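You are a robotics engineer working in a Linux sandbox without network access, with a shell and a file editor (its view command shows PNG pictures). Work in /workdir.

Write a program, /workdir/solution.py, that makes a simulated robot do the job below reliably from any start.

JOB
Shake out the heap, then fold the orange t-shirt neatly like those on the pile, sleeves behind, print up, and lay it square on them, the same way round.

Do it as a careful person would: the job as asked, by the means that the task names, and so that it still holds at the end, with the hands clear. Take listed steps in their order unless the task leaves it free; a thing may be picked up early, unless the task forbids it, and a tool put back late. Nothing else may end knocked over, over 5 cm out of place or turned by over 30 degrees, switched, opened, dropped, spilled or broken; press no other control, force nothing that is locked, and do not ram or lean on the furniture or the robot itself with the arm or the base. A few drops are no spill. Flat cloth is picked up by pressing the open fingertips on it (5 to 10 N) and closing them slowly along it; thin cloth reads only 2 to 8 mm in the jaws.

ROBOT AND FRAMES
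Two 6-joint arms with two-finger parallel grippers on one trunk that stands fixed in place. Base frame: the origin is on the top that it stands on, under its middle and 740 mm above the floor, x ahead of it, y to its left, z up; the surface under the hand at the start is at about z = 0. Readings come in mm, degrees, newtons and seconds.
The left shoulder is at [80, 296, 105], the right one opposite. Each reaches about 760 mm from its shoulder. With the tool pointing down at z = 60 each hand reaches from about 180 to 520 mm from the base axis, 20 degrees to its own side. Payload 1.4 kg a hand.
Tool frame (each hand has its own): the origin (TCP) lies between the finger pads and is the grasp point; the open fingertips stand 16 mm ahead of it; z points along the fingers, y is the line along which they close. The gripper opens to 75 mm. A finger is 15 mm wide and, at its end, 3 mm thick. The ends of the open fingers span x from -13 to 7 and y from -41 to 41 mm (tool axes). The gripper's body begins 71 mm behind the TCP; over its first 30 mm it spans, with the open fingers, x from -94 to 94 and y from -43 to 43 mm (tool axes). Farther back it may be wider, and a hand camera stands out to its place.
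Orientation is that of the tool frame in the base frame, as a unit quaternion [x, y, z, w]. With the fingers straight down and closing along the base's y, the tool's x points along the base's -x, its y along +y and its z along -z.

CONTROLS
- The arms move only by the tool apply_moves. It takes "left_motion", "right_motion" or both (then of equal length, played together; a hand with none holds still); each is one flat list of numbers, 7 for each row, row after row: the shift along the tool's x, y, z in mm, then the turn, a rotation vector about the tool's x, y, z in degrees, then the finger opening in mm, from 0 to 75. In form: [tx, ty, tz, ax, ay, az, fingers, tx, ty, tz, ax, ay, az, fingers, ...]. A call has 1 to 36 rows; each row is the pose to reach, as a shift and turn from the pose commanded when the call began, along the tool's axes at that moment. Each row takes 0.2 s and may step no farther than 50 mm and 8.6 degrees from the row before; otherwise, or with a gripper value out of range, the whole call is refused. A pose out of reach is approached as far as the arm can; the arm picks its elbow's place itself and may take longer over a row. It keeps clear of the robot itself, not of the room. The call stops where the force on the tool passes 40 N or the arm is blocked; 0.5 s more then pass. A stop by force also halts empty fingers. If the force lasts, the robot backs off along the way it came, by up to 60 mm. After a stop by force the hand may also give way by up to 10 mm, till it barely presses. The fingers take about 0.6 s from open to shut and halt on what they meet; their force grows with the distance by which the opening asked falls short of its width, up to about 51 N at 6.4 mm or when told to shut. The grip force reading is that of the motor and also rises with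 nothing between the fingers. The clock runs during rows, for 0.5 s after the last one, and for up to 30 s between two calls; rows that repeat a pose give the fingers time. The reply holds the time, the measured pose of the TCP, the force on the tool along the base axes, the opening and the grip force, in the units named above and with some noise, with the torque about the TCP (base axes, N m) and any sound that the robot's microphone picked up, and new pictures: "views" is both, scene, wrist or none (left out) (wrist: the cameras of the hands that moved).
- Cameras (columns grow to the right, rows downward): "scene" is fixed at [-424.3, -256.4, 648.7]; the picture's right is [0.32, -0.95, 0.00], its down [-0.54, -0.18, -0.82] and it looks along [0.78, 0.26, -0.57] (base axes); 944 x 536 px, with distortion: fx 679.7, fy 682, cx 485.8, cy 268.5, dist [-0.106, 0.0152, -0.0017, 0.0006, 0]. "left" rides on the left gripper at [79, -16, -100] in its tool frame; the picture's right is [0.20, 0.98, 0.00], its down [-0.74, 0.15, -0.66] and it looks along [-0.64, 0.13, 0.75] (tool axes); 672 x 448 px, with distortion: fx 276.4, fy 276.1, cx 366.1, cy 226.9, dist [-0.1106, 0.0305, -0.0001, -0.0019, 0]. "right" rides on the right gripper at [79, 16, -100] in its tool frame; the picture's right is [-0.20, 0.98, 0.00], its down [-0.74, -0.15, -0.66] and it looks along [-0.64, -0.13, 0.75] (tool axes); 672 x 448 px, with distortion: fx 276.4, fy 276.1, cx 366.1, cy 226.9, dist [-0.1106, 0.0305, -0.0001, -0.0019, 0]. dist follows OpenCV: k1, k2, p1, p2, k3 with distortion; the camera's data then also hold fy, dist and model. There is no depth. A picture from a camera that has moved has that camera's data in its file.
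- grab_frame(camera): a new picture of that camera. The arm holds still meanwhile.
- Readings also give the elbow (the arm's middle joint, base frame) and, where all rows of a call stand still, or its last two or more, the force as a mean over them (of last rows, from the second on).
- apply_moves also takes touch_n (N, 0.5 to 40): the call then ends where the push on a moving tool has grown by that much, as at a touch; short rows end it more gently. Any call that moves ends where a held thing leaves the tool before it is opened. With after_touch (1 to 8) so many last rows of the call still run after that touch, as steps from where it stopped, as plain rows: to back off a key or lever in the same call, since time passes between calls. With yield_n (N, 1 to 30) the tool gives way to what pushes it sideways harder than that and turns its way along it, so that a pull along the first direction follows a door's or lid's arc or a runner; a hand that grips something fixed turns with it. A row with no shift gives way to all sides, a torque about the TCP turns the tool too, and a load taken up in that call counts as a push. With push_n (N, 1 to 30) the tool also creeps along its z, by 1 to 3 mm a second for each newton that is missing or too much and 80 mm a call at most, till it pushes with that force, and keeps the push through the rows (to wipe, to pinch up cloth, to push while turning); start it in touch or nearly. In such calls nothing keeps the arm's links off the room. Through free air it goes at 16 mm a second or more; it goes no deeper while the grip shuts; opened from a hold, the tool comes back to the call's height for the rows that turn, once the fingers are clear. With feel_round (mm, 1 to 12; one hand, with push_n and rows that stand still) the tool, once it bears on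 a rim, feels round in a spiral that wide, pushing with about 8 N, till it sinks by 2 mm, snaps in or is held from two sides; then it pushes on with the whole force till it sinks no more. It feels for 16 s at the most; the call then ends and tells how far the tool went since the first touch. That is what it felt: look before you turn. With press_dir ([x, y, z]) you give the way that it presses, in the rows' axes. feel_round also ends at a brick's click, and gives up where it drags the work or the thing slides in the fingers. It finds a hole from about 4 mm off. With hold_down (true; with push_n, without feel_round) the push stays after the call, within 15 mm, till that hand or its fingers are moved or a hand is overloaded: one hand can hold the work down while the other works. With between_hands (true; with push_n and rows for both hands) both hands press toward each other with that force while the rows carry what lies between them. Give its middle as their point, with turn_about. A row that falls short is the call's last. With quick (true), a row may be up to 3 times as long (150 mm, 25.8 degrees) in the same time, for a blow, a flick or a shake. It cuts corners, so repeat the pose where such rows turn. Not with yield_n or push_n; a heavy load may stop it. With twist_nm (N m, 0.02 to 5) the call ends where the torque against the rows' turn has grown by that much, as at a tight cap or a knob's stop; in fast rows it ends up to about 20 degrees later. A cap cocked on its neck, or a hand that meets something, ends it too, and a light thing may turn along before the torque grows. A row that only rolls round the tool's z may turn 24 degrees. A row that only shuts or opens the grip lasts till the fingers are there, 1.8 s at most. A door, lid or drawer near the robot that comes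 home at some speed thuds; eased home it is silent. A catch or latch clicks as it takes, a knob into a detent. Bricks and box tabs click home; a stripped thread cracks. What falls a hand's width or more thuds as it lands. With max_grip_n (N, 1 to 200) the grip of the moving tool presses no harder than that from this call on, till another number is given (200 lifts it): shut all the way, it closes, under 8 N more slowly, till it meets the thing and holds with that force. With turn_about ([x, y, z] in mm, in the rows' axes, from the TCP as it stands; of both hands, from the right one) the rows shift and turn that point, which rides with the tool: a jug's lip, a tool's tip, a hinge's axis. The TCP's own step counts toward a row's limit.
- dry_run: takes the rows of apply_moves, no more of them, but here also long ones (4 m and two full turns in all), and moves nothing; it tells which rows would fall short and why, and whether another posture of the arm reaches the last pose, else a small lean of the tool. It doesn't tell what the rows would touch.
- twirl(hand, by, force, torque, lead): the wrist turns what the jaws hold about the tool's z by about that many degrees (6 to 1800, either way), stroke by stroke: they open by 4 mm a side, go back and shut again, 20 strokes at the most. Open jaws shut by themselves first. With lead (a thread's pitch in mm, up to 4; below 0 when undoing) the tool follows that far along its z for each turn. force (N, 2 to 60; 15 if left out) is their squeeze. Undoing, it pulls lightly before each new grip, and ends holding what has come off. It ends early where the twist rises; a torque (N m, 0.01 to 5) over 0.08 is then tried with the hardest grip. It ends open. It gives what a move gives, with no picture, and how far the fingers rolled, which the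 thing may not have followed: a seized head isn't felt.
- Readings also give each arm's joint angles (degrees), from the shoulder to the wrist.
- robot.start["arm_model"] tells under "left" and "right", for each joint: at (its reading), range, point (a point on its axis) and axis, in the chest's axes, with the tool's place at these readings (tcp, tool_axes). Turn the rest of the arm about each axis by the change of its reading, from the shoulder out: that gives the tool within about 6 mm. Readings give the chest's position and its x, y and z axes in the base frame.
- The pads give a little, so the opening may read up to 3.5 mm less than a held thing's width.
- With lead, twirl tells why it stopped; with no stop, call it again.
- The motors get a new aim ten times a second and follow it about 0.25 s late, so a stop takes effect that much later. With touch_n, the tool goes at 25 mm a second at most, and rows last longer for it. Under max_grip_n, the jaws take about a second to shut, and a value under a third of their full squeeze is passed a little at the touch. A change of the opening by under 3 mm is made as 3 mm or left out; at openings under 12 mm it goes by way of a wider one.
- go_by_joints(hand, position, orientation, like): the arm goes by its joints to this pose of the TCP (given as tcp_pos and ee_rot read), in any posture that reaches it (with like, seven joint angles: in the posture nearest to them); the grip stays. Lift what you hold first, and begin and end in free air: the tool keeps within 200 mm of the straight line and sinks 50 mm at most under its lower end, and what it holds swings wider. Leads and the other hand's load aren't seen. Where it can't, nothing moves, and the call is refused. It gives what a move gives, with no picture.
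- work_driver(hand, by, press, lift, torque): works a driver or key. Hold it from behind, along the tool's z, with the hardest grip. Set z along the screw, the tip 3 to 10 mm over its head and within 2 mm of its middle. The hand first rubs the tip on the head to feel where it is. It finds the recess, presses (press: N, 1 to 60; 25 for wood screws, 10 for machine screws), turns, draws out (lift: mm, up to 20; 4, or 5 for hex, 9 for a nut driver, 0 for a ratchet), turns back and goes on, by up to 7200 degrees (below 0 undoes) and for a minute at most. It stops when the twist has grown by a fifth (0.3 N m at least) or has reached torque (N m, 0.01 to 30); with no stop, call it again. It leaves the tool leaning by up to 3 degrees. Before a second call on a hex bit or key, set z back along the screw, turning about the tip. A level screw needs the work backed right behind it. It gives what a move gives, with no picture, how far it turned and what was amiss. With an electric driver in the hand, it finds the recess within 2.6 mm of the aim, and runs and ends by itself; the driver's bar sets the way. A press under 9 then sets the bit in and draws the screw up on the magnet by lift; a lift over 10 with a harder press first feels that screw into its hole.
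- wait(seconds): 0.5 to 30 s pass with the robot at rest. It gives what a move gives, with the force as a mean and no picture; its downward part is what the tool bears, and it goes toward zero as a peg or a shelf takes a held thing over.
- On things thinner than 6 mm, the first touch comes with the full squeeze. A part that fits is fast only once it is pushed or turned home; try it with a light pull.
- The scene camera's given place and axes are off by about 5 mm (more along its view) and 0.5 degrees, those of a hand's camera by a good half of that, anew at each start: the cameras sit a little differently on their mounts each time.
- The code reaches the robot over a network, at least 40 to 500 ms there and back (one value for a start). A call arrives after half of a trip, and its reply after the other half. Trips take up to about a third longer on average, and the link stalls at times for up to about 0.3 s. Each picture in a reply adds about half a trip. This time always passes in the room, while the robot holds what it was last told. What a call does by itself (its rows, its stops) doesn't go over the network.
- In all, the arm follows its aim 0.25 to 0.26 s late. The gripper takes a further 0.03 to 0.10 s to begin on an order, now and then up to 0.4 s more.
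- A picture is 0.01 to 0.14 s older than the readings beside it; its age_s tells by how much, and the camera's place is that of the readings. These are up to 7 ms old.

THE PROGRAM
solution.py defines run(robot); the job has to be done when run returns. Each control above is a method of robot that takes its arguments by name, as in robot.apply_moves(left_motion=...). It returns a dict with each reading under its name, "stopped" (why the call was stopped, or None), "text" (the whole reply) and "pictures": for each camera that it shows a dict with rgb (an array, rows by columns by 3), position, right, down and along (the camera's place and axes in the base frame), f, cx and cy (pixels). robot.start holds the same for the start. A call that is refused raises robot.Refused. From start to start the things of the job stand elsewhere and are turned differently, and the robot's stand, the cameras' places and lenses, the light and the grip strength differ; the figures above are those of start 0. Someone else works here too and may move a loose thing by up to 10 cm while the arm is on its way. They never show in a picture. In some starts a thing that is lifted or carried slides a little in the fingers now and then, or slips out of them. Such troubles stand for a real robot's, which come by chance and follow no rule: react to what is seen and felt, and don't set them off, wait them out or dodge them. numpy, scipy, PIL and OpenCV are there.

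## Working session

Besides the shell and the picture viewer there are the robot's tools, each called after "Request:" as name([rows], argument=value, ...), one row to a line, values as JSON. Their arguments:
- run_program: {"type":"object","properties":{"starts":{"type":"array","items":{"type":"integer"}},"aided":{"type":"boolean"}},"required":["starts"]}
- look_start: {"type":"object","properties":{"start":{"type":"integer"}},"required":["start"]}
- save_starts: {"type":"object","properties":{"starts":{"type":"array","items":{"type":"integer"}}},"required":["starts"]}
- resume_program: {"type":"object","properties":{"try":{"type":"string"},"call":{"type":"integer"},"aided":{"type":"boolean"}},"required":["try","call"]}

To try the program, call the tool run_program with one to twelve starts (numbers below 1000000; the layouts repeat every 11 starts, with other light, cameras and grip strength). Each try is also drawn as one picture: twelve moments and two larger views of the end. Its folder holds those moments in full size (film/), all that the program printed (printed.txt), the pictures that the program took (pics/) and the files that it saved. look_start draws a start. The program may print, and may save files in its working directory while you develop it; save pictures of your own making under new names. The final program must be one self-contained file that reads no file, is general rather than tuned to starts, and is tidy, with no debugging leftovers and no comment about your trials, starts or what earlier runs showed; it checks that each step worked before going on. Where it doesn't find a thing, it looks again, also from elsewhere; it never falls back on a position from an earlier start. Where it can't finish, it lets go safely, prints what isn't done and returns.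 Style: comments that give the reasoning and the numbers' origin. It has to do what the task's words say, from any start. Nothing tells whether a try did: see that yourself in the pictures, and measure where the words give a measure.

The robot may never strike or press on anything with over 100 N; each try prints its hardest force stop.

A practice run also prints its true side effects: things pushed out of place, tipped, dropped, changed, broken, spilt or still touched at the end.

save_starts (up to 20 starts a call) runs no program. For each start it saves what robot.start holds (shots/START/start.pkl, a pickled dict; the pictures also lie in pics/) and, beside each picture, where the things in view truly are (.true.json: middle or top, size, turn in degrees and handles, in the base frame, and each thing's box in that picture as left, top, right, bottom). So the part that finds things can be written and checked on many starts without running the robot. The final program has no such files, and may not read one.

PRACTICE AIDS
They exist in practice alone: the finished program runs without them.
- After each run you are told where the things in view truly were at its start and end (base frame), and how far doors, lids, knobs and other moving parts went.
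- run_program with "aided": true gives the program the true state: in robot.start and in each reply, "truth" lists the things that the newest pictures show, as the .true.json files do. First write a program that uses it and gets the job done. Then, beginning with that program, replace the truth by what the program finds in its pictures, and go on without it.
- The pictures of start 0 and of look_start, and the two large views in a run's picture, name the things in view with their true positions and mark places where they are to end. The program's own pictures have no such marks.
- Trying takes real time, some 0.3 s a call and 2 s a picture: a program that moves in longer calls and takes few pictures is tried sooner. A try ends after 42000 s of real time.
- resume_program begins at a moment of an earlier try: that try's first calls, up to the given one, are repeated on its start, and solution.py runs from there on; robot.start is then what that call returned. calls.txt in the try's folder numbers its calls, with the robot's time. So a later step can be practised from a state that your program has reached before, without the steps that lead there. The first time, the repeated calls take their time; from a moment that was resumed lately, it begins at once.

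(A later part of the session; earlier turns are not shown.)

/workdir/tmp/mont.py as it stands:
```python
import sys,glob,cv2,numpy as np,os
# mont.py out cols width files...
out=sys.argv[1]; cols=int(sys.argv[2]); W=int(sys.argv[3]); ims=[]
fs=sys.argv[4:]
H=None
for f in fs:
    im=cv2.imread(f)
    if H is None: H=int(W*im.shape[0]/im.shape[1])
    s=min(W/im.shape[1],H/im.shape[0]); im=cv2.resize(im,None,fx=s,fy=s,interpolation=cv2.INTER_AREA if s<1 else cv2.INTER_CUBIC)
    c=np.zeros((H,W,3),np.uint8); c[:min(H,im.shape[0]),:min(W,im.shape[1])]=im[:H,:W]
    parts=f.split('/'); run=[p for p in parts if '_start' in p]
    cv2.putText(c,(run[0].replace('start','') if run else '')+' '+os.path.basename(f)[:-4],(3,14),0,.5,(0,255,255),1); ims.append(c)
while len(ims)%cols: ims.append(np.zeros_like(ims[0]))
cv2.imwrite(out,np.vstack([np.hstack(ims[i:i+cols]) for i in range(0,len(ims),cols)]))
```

Request:
run_program(starts=[0,2,3,5,6,7,8,9,10,11,13,15], aided=true)

```text
start 0: the program ran to its end; ended at 168 s after 67 calls; force stops 0; side effects: none; picture: runs/012_start0/film.png
truly, at the start (base frame, mm): small orange t-shirt middle [188.0, -86.0, 22.0], its own corners (two of the hem, then the upper outer ends) [[276.0, -80.0, 2.0], [216.0, -10.0, 10.0], [134.0, 6.0, 15.0], [207.0, -190.0, 1.0]], the middle of its top edge [96.0, -26.0, 7.0], 23% lying open; folded blue t-shirt middle [179.0, -508.0, 30.0], turned -112.0 degrees; folded grey t-shirt middle [178.0, -517.0, 10.0], turned -115.0 degrees
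truly, at the end (base frame, mm): small orange t-shirt middle [268.0, 32.0, 7.0], its own corners (two of the hem, then the upper outer ends) [[132.0, -160.0, 14.0], [357.0, -162.0, 2.0], [324.0, 112.0, 1.0], [189.0, 113.0, 1.0]], the middle of its top edge [287.0, 187.0, 2.0], 76% lying open
                         ~~~~~~~~^^
  File "solution.py", line 666, in survey
    return Sight(pictures, self.room, z)
  File "solution.py", line 560, in __init__
    raise Trouble("the orange shirt is not to be seen on the table")
<run_path>.Trouble: the orange shirt is not to be seen on the table

start 2: the program ran to its end; ended at 253 s after 108 calls; force stops 0; side effects: none; picture: runs/012_start2/film.png
truly, at the start (base frame, mm): small orange t-shirt middle [171.0, -87.0, 22.0], its own corners (two of the hem, then the upper outer ends) [[167.0, 1.0, 2.0], [95.0, -57.0, 10.0], [78.0, -138.0, 15.0], [275.0, -70.0, 1.0]], the middle of its top edge [109.0, -178.0, 7.0], 24% lying open; folded blue t-shirt middle [134.0, -521.0, 30.0], turned -76.0 degrees; folded grey t-shirt middle [141.0, -522.0, 10.0], turned -79.0 degrees
truly, at the end (base frame, mm): small orange t-shirt middle [145.0, -509.0, 55.0], its own corners (two of the hem, then the upper outer ends) [[160.0, -499.0, 42.0], [174.0, -510.0, 45.0], [192.0, -520.0, 50.0], [149.0, -402.0, 1.0]], the middle of its top edge [252.0, -486.0, 50.0], 30% lying open; folded blue t-shirt middle [134.0, -521.0, 30.0], turned -76.0 degrees; folded grey t-shirt middle [141.0, -522.0, 10.0], turned -79.0 degrees

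start 3: the program ran to its end; ended at 219 s after 92 calls; force stops 0; side effects: none; picture: runs/012_start3/film.png
truly, at the start (base frame, mm): small orange t-shirt middle [189.0, -86.0, 22.0], its own corners (two of the hem, then the upper outer ends) [[277.0, -90.0, 2.0], [225.0, -14.0, 10.0], [145.0, 11.0, 15.0], [197.0, -192.0, 1.0]], the middle of its top edge [103.0, -18.0, 7.0], 24% lying open; folded blue t-shirt middle [114.0, -507.0, 30.0], turned -99.0 degrees; folded grey t-shirt middle [117.0, -515.0, 10.0], turned -102.0 degrees
truly, at the end (base frame, mm): small orange t-shirt middle [193.0, -8.0, 14.0], its own corners (two of the hem, then the upper outer ends) [[273.0, -142.0, 2.0], [194.0, -111.0, 43.0], [215.0, 62.0, 13.0], [312.0, 43.0, 1.0]], the middle of its top edge [140.0, 143.0, 3.0], 41% lying open
periment(Spy(robot))
         ~~~~~~~~~~^^^^^^^^^^^^
  File "solution.py", line 979, in experiment
    w, s = begin(spy); s, way = unfold(w, s, spy)
                                ~~~~~~^^^^^^^^^^^
  File "solution.py", line 928, in unfold
    raise Trouble('not flat')
<run_path>.Trouble: not flat

start 5: the program ran to its end; ended at 188 s after 76 calls; force stops 0; side effects: none; picture: runs/012_start5/film.png
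truly, at the start (base frame, mm): small orange t-shirt middle [169.0, -89.0, 22.0], its own corners (two of the hem, then the upper outer ends) [[147.0, -4.0, 2.0], [89.0, -75.0, 10.0], [89.0, -159.0, 15.0], [268.0, -50.0, 1.0]], the middle of its top edge [128.0, -191.0, 7.0], 24% lying open; folded blue t-shirt middle [220.0, -482.0, 30.0], turned -88.0 degrees; folded grey t-shirt middle [227.0, -488.0, 10.0], turned -90.0 degrees
truly, at the end (base frame, mm): small orange t-shirt middle [276.0, 20.0, 6.0], its own corners (two of the hem, then the upper outer ends) [[146.0, -179.0, 3.0], [364.0, -160.0, 2.0], [291.0, 121.0, 2.0], [184.0, 92.0, 1.0]], the middle of its top edge [286.0, 199.0, 2.0], 77% lying open
^^^^^^^^
            {**{h: self.raised(h, -4, q[h]) for h in grasps}, "rows": 2})
            ^^^^^^^^^^^^^^^^^^^^^^^^^^^^^^^^^^^^^^^^^^^^^^^^^^^^^^^^^^^^^
  File "solution.py", line 646, in go
    raise Trouble("a move was cut short: " + why)
<run_path>.Trouble: a move was cut short: out of reach

start 6: the program ran to its end; ended at 301 s after 117 calls; force stops 0; side effects: none; picture: runs/012_start6/film.png
truly, at the start (base frame, mm): small orange t-shirt middle [172.0, -86.0, 22.0], its own corners (two of the hem, then the upper outer ends) [[186.0, 2.0, 2.0], [104.0, -41.0, 10.0], [71.0, -118.0, 15.0], [278.0, -89.0, 1.0]], the middle of its top edge [95.0, -163.0, 7.0], 24% lying open; folded blue t-shirt middle [151.0, -509.0, 30.0], turned -91.0 degrees; folded grey t-shirt middle [157.0, -516.0, 10.0], turned -93.0 degrees
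truly, at the end (base frame, mm): small orange t-shirt middle [154.0, -508.0, 59.0], its own corners (two of the hem, then the upper outer ends) [[157.0, -496.0, 42.0], [179.0, -594.0, 42.0], [209.0, -509.0, 51.0], [258.0, -440.0, 13.0]], the middle of its top edge [223.0, -506.0, 42.0], 31% lying open; folded blue t-shirt middle [151.0, -509.0, 30.0], turned -91.0 degrees

start 7: the program ran to its end; ended at 309 s after 111 calls; force stops 0; side effects: none; picture: runs/012_start7/film.png
truly, at the start (base frame, mm): small orange t-shirt middle [169.0, -89.0, 22.0], its own corners (two of the hem, then the upper outer ends) [[148.0, -3.0, 2.0], [89.0, -74.0, 10.0], [88.0, -158.0, 15.0], [268.0, -51.0, 1.0]], the middle of its top edge [127.0, -190.0, 7.0], 24% lying open; folded blue t-shirt middle [131.0, -514.0, 30.0], turned -84.0 degrees; folded grey t-shirt middle [138.0, -518.0, 10.0], turned -87.0 degrees
truly, at the end (base frame, mm): small orange t-shirt middle [160.0, -506.0, 53.0], its own corners (two of the hem, then the upper outer ends) [[149.0, -477.0, 51.0], [156.0, -556.0, 46.0], [189.0, -573.0, 46.0], [204.0, -403.0, 7.0]], the middle of its top edge [282.0, -527.0, 15.0], 36% lying open; folded blue t-shirt middle [131.0, -514.0, 30.0], turned -84.0 degrees

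start 8: the program ran to its end; ended at 258 s after 104 calls; force stops 0; side effects: none; picture: runs/012_start8/film.png
truly, at the start (base frame, mm): small orange t-shirt middle [168.0, -93.0, 22.0], its own corners (two of the hem, then the upper outer ends) [[121.0, -17.0, 2.0], [88.0, -103.0, 10.0], [112.0, -183.0, 15.0], [251.0, -26.0, 1.0]], the middle of its top edge [159.0, -202.0, 7.0], 24% lying open; folded blue t-shirt middle [184.0, -505.0, 30.0], turned -87.0 degrees; folded grey t-shirt middle [191.0, -511.0, 10.0], turned -89.0 degrees
truly, at the end (base frame, mm): small orange t-shirt middle [236.0, -486.0, 54.0], its own corners (two of the hem, then the upper outer ends) [[236.0, -450.0, 46.0], [232.0, -456.0, 56.0], [247.0, -426.0, 42.0], [301.0, -421.0, 46.0]], the middle of its top edge [324.0, -538.0, 5.0], 30% lying open; folded blue t-shirt middle [184.0, -505.0, 30.0], turned -87.0 degrees; folded grey t-shirt middle [191.0, -511.0, 10.0], turned -89.0 degrees

start 9: the program ran to its end; ended at 185 s after 77 calls; force stops 0; side effects: none; picture: runs/012_start9/film.png
truly, at the start (base frame, mm): small orange t-shirt middle [186.0, -106.0, 22.0], its own corners (two of the hem, then the upper outer ends) [[156.0, -189.0, 2.0], [244.0, -162.0, 10.0], [291.0, -94.0, 15.0], [82.0, -82.0, 1.0]], the middle of its top edge [277.0, -45.0, 7.0], 24% lying open; folded blue t-shirt middle [219.0, -471.0, 30.0], turned -95.0 degrees; folded grey t-shirt middle [223.0, -478.0, 10.0], turned -98.0 degrees
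truly, at the end (base frame, mm): small orange t-shirt middle [274.0, -4.0, 8.0], its own corners (two of the hem, then the upper outer ends) [[177.0, 83.0, 24.0], [100.0, -149.0, 22.0], [339.0, -164.0, 10.0], [308.0, 127.0, 1.0]], the middle of its top edge [428.0, 6.0, 4.0], 74% lying open
                                ~~~~~~~~~^^^^^^^^^^^^^^^
  File "solution.py", line 777, in hang
    hands.check_hold(HANDS)
    ~~~~~~~~~~~~~~~~^^^^^^^
  File "solution.py", line 730, in check_hold
    raise Trouble("the %s hand holds no cloth" % h)
<run_path>.Trouble: the left hand holds no cloth

start 10: the program ran to its end; ended at 203 s after 84 calls; force stops 0; side effects: none; picture: runs/012_start10/film.png
truly, at the start (base frame, mm): small orange t-shirt middle [179.0, -107.0, 22.0], its own corners (two of the hem, then the upper outer ends) [[109.0, -161.0, 2.0], [197.0, -186.0, 10.0], [274.0, -154.0, 15.0], [105.0, -32.0, 1.0]], the middle of its top edge [288.0, -105.0, 7.0], 24% lying open; folded blue t-shirt middle [80.0, -512.0, 30.0], turned -76.0 degrees; folded grey t-shirt middle [87.0, -513.0, 10.0], turned -78.0 degrees
truly, at the end (base frame, mm): small orange t-shirt middle [205.0, -33.0, 8.0], its own corners (two of the hem, then the upper outer ends) [[148.0, 171.0, 7.0], [298.0, 145.0, 2.0], [366.0, -117.0, 1.0], [228.0, -92.0, 8.0]], the middle of its top edge [178.0, -203.0, 2.0], 62% lying open
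periment(Spy(robot))
         ~~~~~~~~~~^^^^^^^^^^^^
  File "solution.py", line 979, in experiment
    w, s = begin(spy); s, way = unfold(w, s, spy)
                                ~~~~~~^^^^^^^^^^^
  File "solution.py", line 928, in unfold
    raise Trouble('not flat')
<run_path>.Trouble: not flat

start 11: the program ran to its end; ended at 200 s after 85 calls; force stops 0; side effects: none; picture: runs/012_start11/film.png
truly, at the start (base frame, mm): small orange t-shirt middle [188.0, -86.0, 22.0], its own corners (two of the hem, then the upper outer ends) [[276.0, -80.0, 2.0], [216.0, -10.0, 10.0], [134.0, 6.0, 15.0], [207.0, -190.0, 1.0]], the middle of its top edge [96.0, -26.0, 7.0], 23% lying open; folded blue t-shirt middle [179.0, -508.0, 30.0], turned -112.0 degrees; folded grey t-shirt middle [178.0, -517.0, 10.0], turned -115.0 degrees
truly, at the end (base frame, mm): small orange t-shirt middle [264.0, 1.0, 8.0], its own corners (two of the hem, then the upper outer ends) [[102.0, 118.0, 23.0], [120.0, -132.0, 19.0], [324.0, -144.0, 7.0], [308.0, 129.0, 1.0]], the middle of its top edge [413.0, 22.0, 2.0], 75% lying open
all
    r = getattr(s.r, name)(**kw); s.n += 1
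           ~~~~~~~~~~~~^^
Refused: row 29 steps farther than a row can; nothing moved

start 13: the program ran to its end; ended at 203 s after 79 calls; force stops 0; side effects: rag tee is still touched; picture: runs/012_start13/film.png
truly, at the start (base frame, mm): small orange t-shirt middle [171.0, -87.0, 22.0], its own corners (two of the hem, then the upper outer ends) [[167.0, 1.0, 2.0], [95.0, -57.0, 10.0], [78.0, -138.0, 15.0], [275.0, -70.0, 1.0]], the middle of its top edge [109.0, -178.0, 7.0], 24% lying open; folded blue t-shirt middle [134.0, -521.0, 30.0], turned -76.0 degrees; folded grey t-shirt middle [141.0, -522.0, 10.0], turned -79.0 degrees
truly, at the end (base frame, mm): small orange t-shirt middle [232.0, 29.0, 77.0], its own corners (two of the hem, then the upper outer ends) [[118.0, 3.0, 15.0], [204.0, -44.0, 133.0], [181.0, -6.0, 70.0], [331.0, 167.0, 11.0]], the middle of its top edge [343.0, 9.0, 8.0], 33% lying open
 * z, 0.7 * self.heading + 27), self.at(goal, z))
             ^^^^^^^^^^^^^^^^^^^^^^^^^^^^^^^^^^^^^^^^^^^^^^^^^^^^^^^^^^^^^^^^^^^^^^^^^^^^^^^^^^^^^^^^^^^^^
  File "solution.py", line 646, in go
    raise Trouble("a move was cut short: " + why)
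<run_path>.Trouble: a move was cut short: out of reach

start 15: the program ran to its end; ended at 218 s after 90 calls; force stops 0; side effects: none; picture: runs/012_start15/film.png
truly, at the start (base frame, mm): small orange t-shirt middle [168.0, -92.0, 22.0], its own corners (two of the hem, then the upper outer ends) [[125.0, -14.0, 2.0], [87.0, -98.0, 10.0], [107.0, -179.0, 15.0], [254.0, -30.0, 1.0]], the middle of its top edge [153.0, -201.0, 7.0], 24% lying open; folded blue t-shirt middle [214.0, -496.0, 30.0], turned -69.0 degrees; folded grey t-shirt middle [221.0, -496.0, 10.0], turned -72.0 degrees
truly, at the end (base frame, mm): small orange t-shirt middle [206.0, -503.0, 64.0], its own corners (two of the hem, then the upper outer ends) [[240.0, -500.0, 59.0], [269.0, -517.0, 42.0], [277.0, -496.0, 42.0], [217.0, -482.0, 64.0]], the middle of its top edge [312.0, -476.0, 43.0], 24% lying open; folded blue t-shirt middle [214.0, -496.0, 30.0], turned -69.0 degrees
```

```bash
cd /workdir; for s in 2 6 7 8 15; do ls runs/012_start$s/*.jpg | tr '\n' ' '; echo; done; python3 tmp/mont.py tmp/a.png 4 480 $(ls runs/012_start7/v*.jpg)
```

```text
runs/012_start2/h03_ends.jpg runs/012_start2/h04_corner.jpg runs/012_start2/h05_hem.jpg runs/012_start2/h06_fold1.jpg runs/012_start2/h07_half.jpg runs/012_start2/h08_over.jpg runs/012_start2/h08_packet.jpg runs/012_start2/h08_placed.jpg runs/012_start2/h09_end.jpg runs/012_start2/h_left.jpg runs/012_start2/v01_heap.jpg runs/012_start2/v02_trail1.jpg runs/012_start2/v03_ends.jpg runs/012_start2/v04_corner.jpg runs/012_start2/v05_hem.jpg runs/012_start2/v06_faceup.jpg runs/012_start2/v07_strip.jpg runs/012_start2/v08_packet.jpg runs/012_start2/v09_pile.jpg 
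runs/012_start6/h02_ends.jpg runs/012_start6/h03_corner.jpg runs/012_start6/h04_corner.jpg runs/012_start6/h05_sleeves.jpg runs/012_start6/h06_hem.jpg runs/012_start6/h07_fold1.jpg runs/012_start6/h08_over.jpg runs/012_start6/h08_packet.jpg runs/012_start6/h08_placed.jpg runs/012_start6/h09_end.jpg runs/012_start6/h_left.jpg runs/012_start6/v01_heap.jpg runs/012_start6/v02_ends.jpg runs/012_start6/v03_corner.jpg runs/012_start6/v04_corner.jpg runs/012_start6/v05_sleeves.jpg runs/012_start6/v06_hem.jpg runs/012_start6/v07_faceup.jpg runs/012_start6/v08_strip.jpg runs/012_start6/v09_pile.jpg 
runs/012_start7/h03_ends.jpg runs/012_start7/h04_corner.jpg runs/012_start7/h05_hem.jpg runs/012_start7/h06_fold1.jpg runs/012_start7/h07_fold2.jpg runs/012_start7/h08_half.jpg runs/012_start7/h09_over.jpg runs/012_start7/h09_packet.jpg runs/012_start7/h09_placed.jpg runs/012_start7/h10_end.jpg runs/012_start7/h_left.jpg runs/012_start7/v01_heap.jpg runs/012_start7/v02_trail1.jpg runs/012_start7/v03_ends.jpg runs/012_start7/v04_corner.jpg runs/012_start7/v05_hem.jpg runs/012_start7/v06_faceup.jpg runs/012_start7/v07_fold1.jpg runs/012_start7/v08_strip.jpg runs/012_start7/v09_packet.jpg runs/012_start7/v10_pile.jpg 
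runs/012_start8/h03_ends.jpg runs/012_start8/h04_sleeves.jpg runs/012_start8/h05_hem.jpg runs/012_start8/h06_fold1.jpg runs/012_start8/h07_half.jpg runs/012_start8/h08_over.jpg runs/012_start8/h08_packet.jpg runs/012_start8/h08_placed.jpg runs/012_start8/h09_end.jpg runs/012_start8/h_left.jpg runs/012_start8/v01_heap.jpg runs/012_start8/v02_trail1.jpg runs/012_start8/v03_ends.jpg runs/012_start8/v04_sleeves.jpg runs/012_start8/v05_hem.jpg runs/012_start8/v06_faceup.jpg runs/012_start8/v07_strip.jpg runs/012_start8/v08_packet.jpg runs/012_start8/v09_pile.jpg 
runs/012_start15/h03_ends.jpg runs/012_start15/h04_hem.jpg runs/012_start15/h05_fold1.jpg runs/012_start15/h06_fold2.jpg runs/012_start15/h07_over.jpg runs/012_start15/h07_packet.jpg runs/012_start15/h07_placed.jpg runs/012_start15/h08_end.jpg runs/012_start15/h_left.jpg runs/012_start15/v01_heap.jpg runs/012_start15/v02_trail1.jpg runs/012_start15/v03_ends.jpg runs/012_start15/v04_hem.jpg runs/012_start15/v05_faceup.jpg runs/012_start15/v06_fold1.jpg runs/012_start15/v07_strip.jpg runs/012_start15/v08_pile.jpg 
```

View /workdir/tmp/a.png

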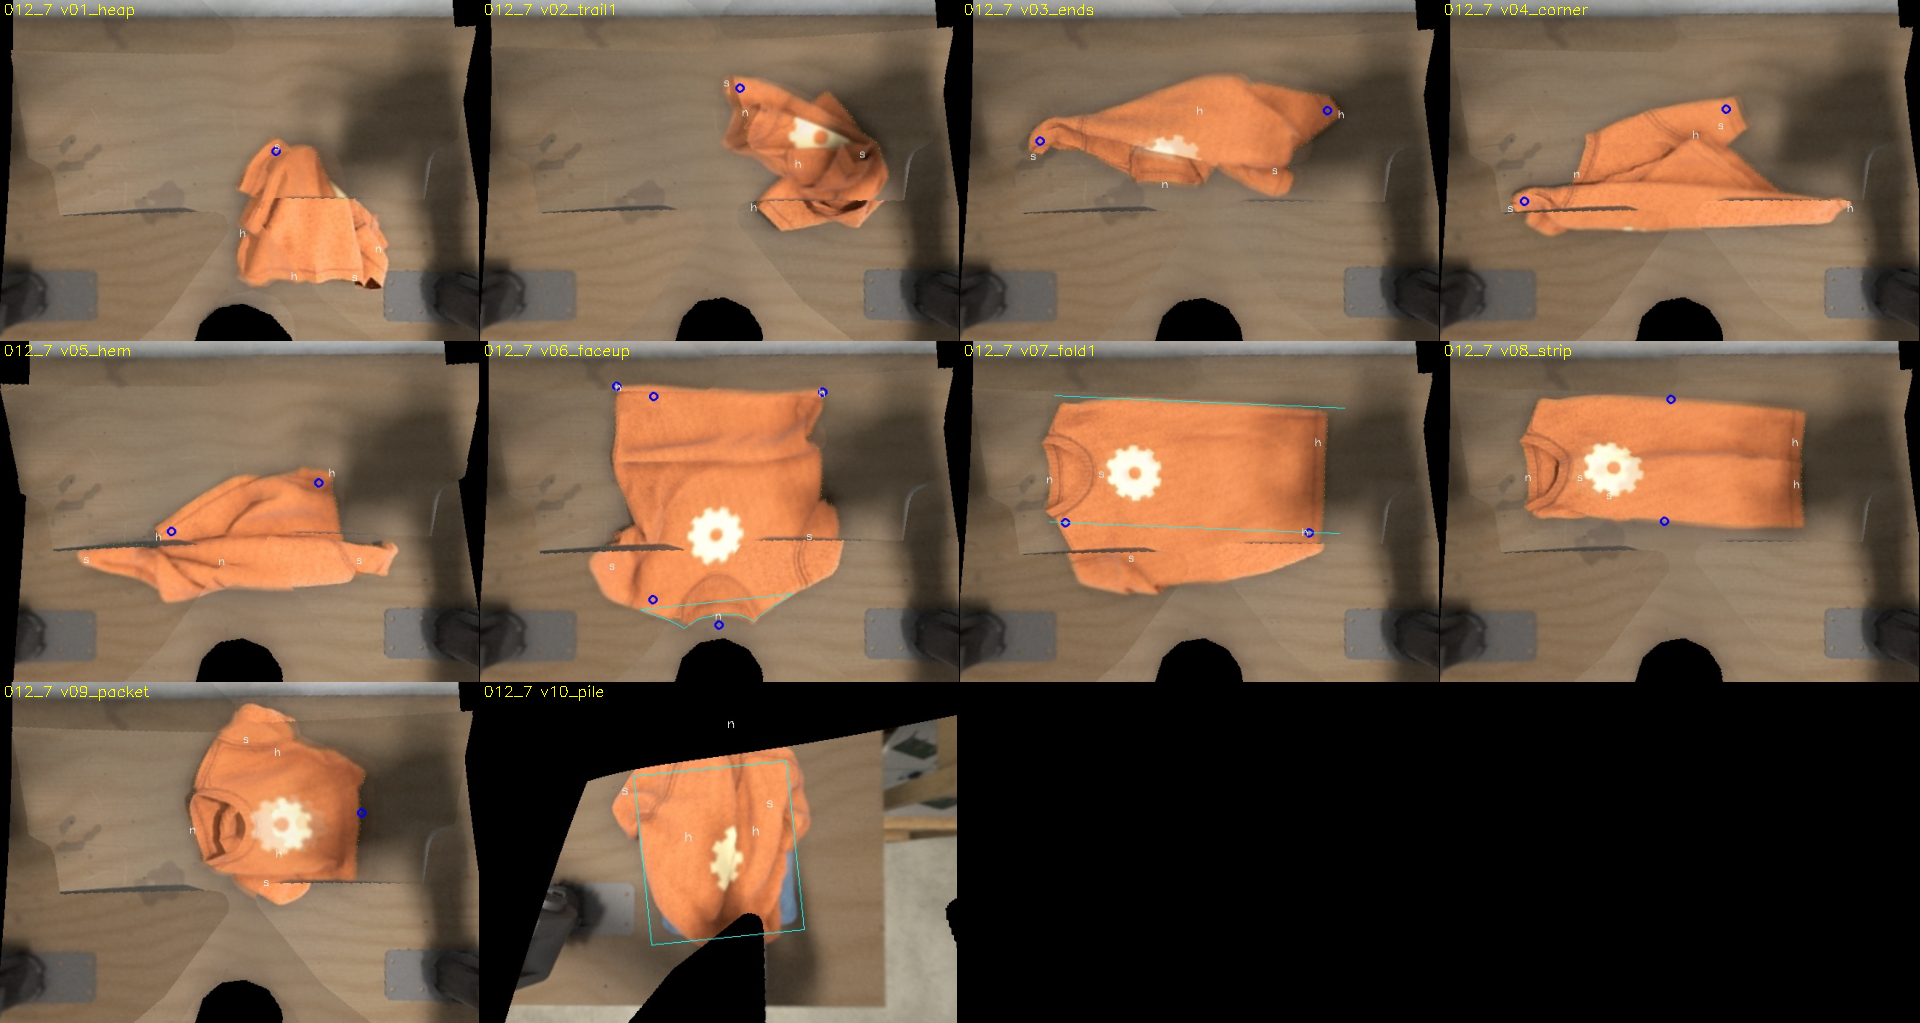

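```bash
cd /workdir; python3 tmp/mont.py tmp/a.png 4 480 runs/012_start2/v0[6-9]*.jpg runs/012_start8/v0[6-9]*.jpg runs/012_start15/v0[5-8]*.jpg runs/012_start6/v0[6-9]*.jpg; python3 tmp/mont.py tmp/b.png 3 630 runs/012_start7/h0[5-9]*.jpg runs/012_start7/h10*.jpg  runs/012_start7/h_left.jpg
```

```text
(no output)
```

View /workdir/tmp/a.png

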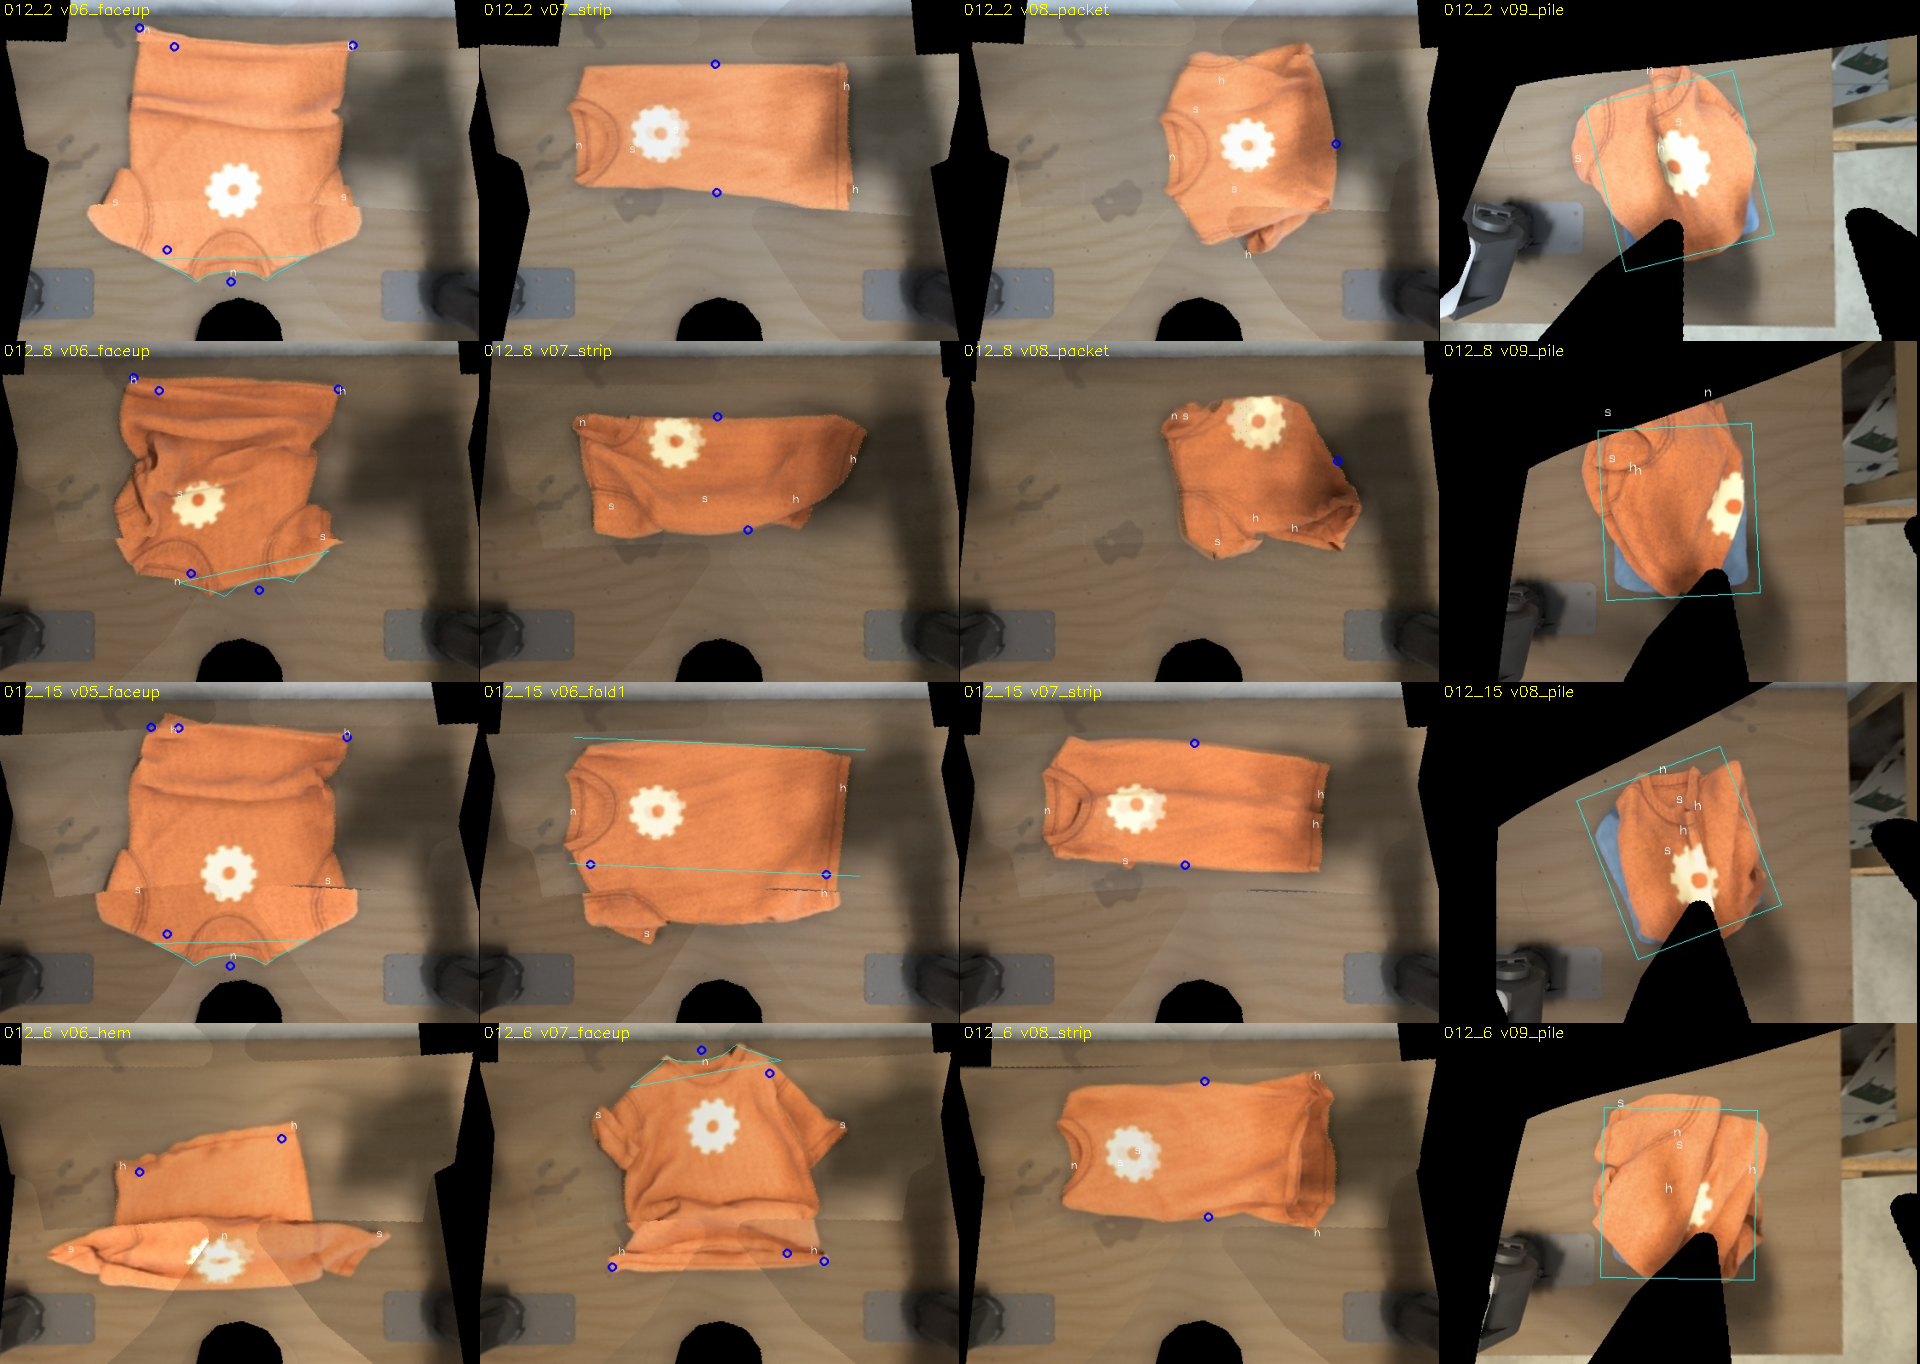

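View /workdir/tmp/b.png

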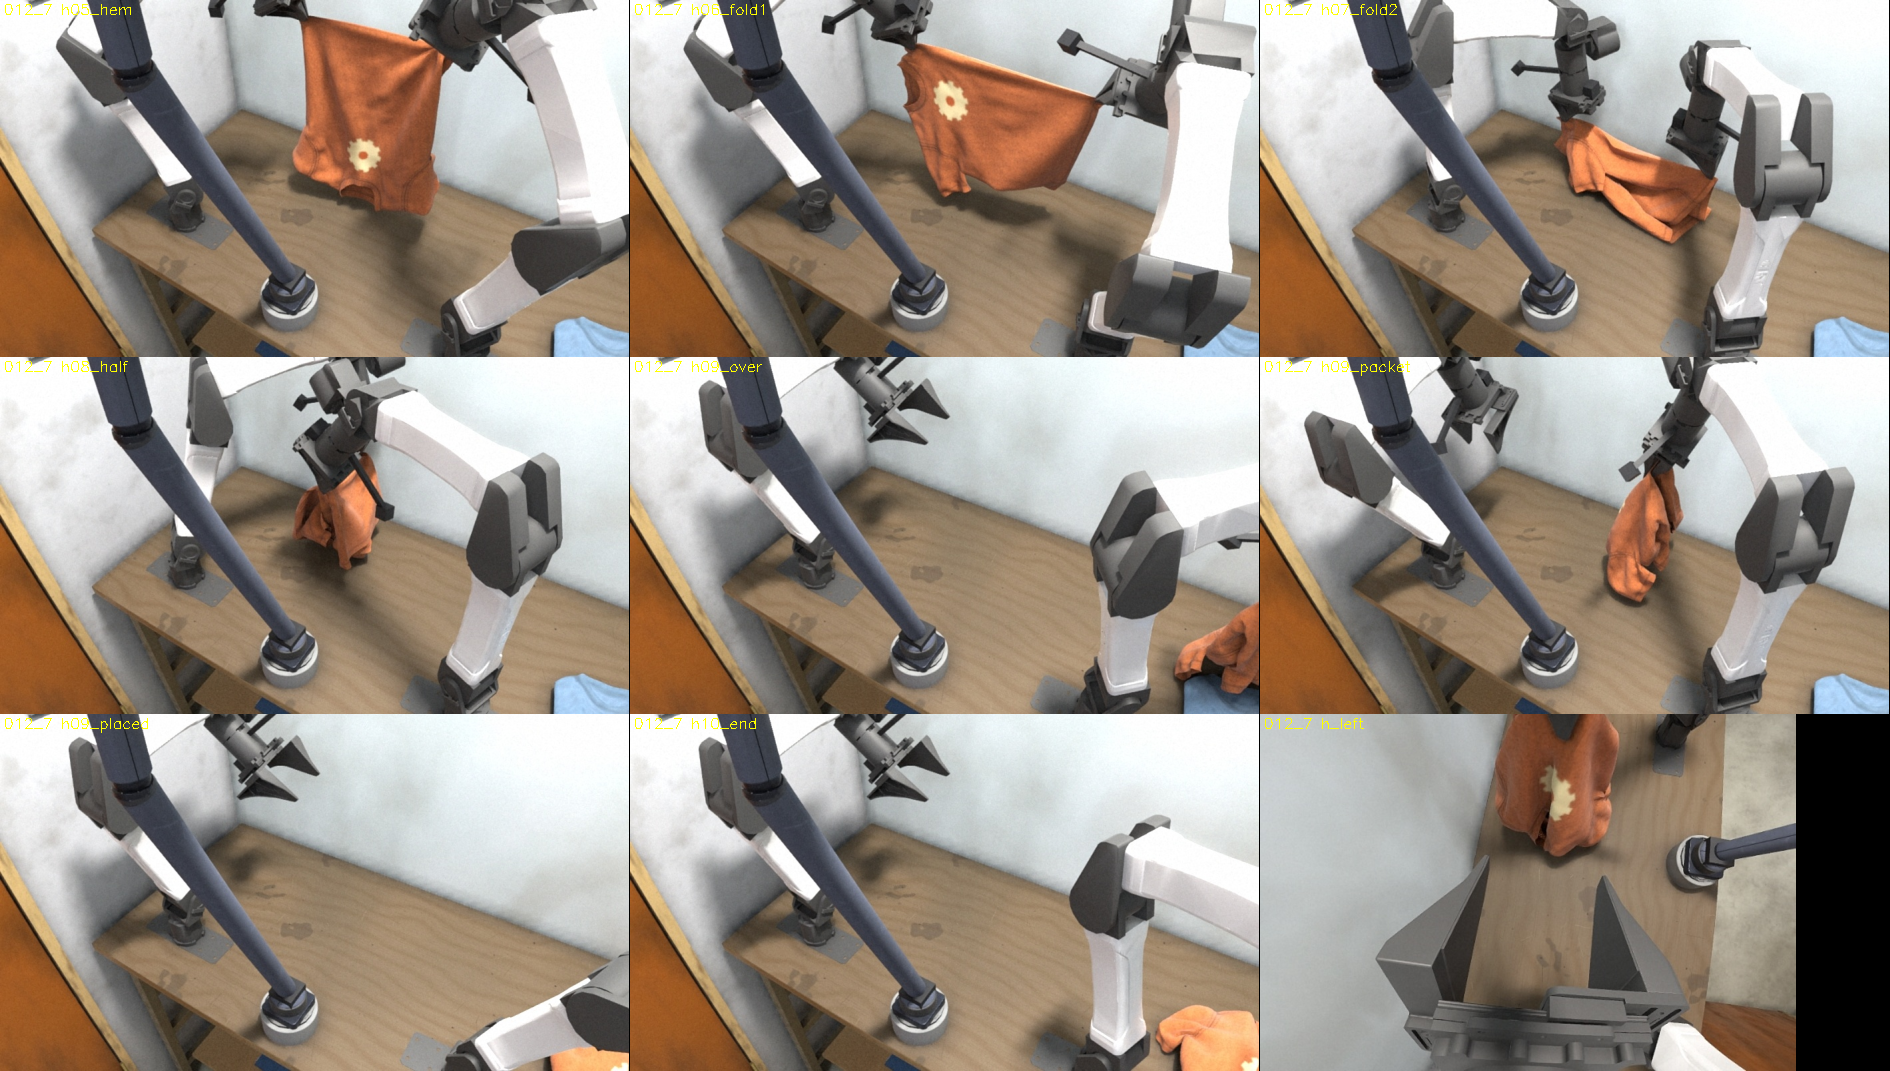

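```bash
cd /workdir; python3 tmp/mont.py tmp/a.png 6 330 $(ls runs/012_start{3,10}/v*.jpg) $(ls runs/012_start{0,5,9,11,13}/v*.jpg | grep -v heap | grep -v trail1); for s in 0 5 9 11 13; do echo == $s; grep -v truth runs/012_start$s/log.txt | grep -B7 -m1 Traceback | cut -c1-220; done
```

```text
== 0
span 329.4372186210854
#59 apply 4 rows t=153.1 wall=1911  | l [258. 170. 360.] F[-0. -1. -0.] o3.4 g18 | r [ 264. -175.  349.] F[-0.  1.  0.] o2.5 g8
#61 apply 16 rows t=157.4 wall=1997  | l [370. 160.  31.] F[-1.  0.  1.] o3.4 g17 | r [ 366. -176.   25.] F[-1.  1.  0.] o2.5 g8
#62 apply 5 rows t=159.1 wall=2025  | l [369. 164.  96.] F[-2.  1. -1.] o29.4 g0 | r [ 367. -180.   93.] F[-1. -0. -1.] o30.2 g0
#63 apply 27 rows t=165.3 wall=2039  | l [263. 130. 313.] F[ 0. -1. -0.] o74.5 g0 | r [ 260. -134.  314.] F[-0.  0. -0.] o73.4 g0
#66 go_by 0 rows t=166.8 wall=2045 
#67 go_by 0 rows t=167.6 wall=2047 
Traceback (most recent call last):
== 5
#70 apply 36 rows t=180.8 wall=2205  | l [ 62. -38.  96.] F[-1.  3.  0.] o37.5 g0 | r [23. 84. 96.] F[-2.  3.  0.] o37.2 g0 right hand out of reach, approached as far as the arm can
#71 go_by 0 rows t=181.8 wall=2208 
#72 go_by 0 rows t=182.9 wall=2209 
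#73 apply 32 rows t=185.2 wall=2214  | l [ 62. -40.  85.] F[ 0.  1. -0.] o37.5 g0 | r [11. 80. 85.] F[0. 0. 0.] o37.2 g0 right hand out of reach, approached as far as the arm can
#74 go_by 0 rows t=186.2 wall=2216 
#75 go_by 0 rows t=187.2 wall=2218 
#76 apply 27 rows t=188.4 wall=2221  | l [ 64. -40.  85.] F[ 0.  0. -0.] o37.5 g0 | r [11. 80. 85.] F[-1. -0. -0.] o37.2 g0 right hand out of reach, approached as far as the arm can
Traceback (most recent call last):
== 9
#71 apply 36 rows t=170.9 wall=2188  | l [  94. -148.   26.] F[-1.  0.  4.] o37.1 g0 | r [ 141. -102.   22.] F[0. 1. 4.] o36.8 g0
#72 apply 1 rows t=172.3 wall=2215  | l [  94. -148.   26.] F[-0.  3.  7.] o37.1 g0 | r [ 138. -105.   19.] F[2. 2. 6.] o35.7 g0 left hand out of reach, approached as far as the arm can
#73 go_by 0 rows t=173.2 wall=2231 
#74 go_by 0 rows t=174.0 wall=2244 
#75 apply 4 rows t=175.5 wall=2269  | l [  94. -146.   27.] F[1. 3. 5.] o36.8 g0 | r [ 140. -101.   20.] F[1. 3. 5.] o35.7 g0
#76 apply 8 rows t=177.9 wall=2314  | l [  91. -143.   24.] F[-0.  2. -1.] o0.0 g43 | r [ 138. -109.   17.] F[-2. -1.  1.] o0.7 g0
#77 apply 28 rows t=184.6 wall=2357  | l [271.  42. 340.] F[-1.  1. -2.] o0.0 g43 | r [252. -34. 362.] F[ 0. -1. -1.] o0.7 g0
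Traceback (most recent call last):
== 11
#79 apply 5 rows t=191.4 wall=2775  | l [130. 129.  99.] F[-1.  1. -1.] o29.5 g0 | r [ 140. -143.   93.] F[ 1.  0. -0.] o30.2 g0
#80 apply 26 rows t=197.3 wall=2799  | l [261. 135. 315.] F[-0. -1.  0.] o74.5 g0 | r [ 261. -134.  314.] F[-1.  0. -1.] o75.0 g0
#83 go_by 0 rows t=198.4 wall=2805 
#84 go_by 0 rows t=199.3 wall=2807 
yoke [428.7  26. ] [ 1. -0.] 3.7635462 hem width 126.57013865837392
  view 7 faceup call 84 area 37388 unseen 0.00 pale 1272
cost 79.7450015775058
Traceback (most recent call last):
== 13
#72 apply 8 rows t=190.6 wall=2300  | l [ 125. -180.   44.] F[-0.  2. -1.] o0.0 g40 | r [116. -77.  23.] F[-2. -1.  4.] o2.3 g9
#73 apply 36 rows t=193.7 wall=2373  | l [ 142. -164.  112.] F[ 1.  2. -1.] o0.0 g40 | r [123. -64. 118.] F[ 1.  0. -0.] o2.0 g8 right hand out of reach, approached as far as the arm can
#74 go_by 0 rows t=194.7 wall=2395 
#75 go_by 0 rows t=195.8 wall=2413 
#76 apply 36 rows t=197.2 wall=2438  | l [ 145. -161.  118.] F[1. 2. 0.] o0.0 g40 | r [123. -62. 118.] F[-0.  0. -1.] o2.0 g8 right hand out of reach, approached as far as the arm can
#77 go_by 0 rows t=198.6 wall=2464 
#78 apply 36 rows t=202.8 wall=2539  | l [ 161. -123.  164.] F[-1. -1.  0.] o0.0 g39 | r [169. -42. 191.] F[-1. -2. -1.] o2.0 g7 left hand out of reach, approached as far as the arm can
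Traceback (most recent call last):
```

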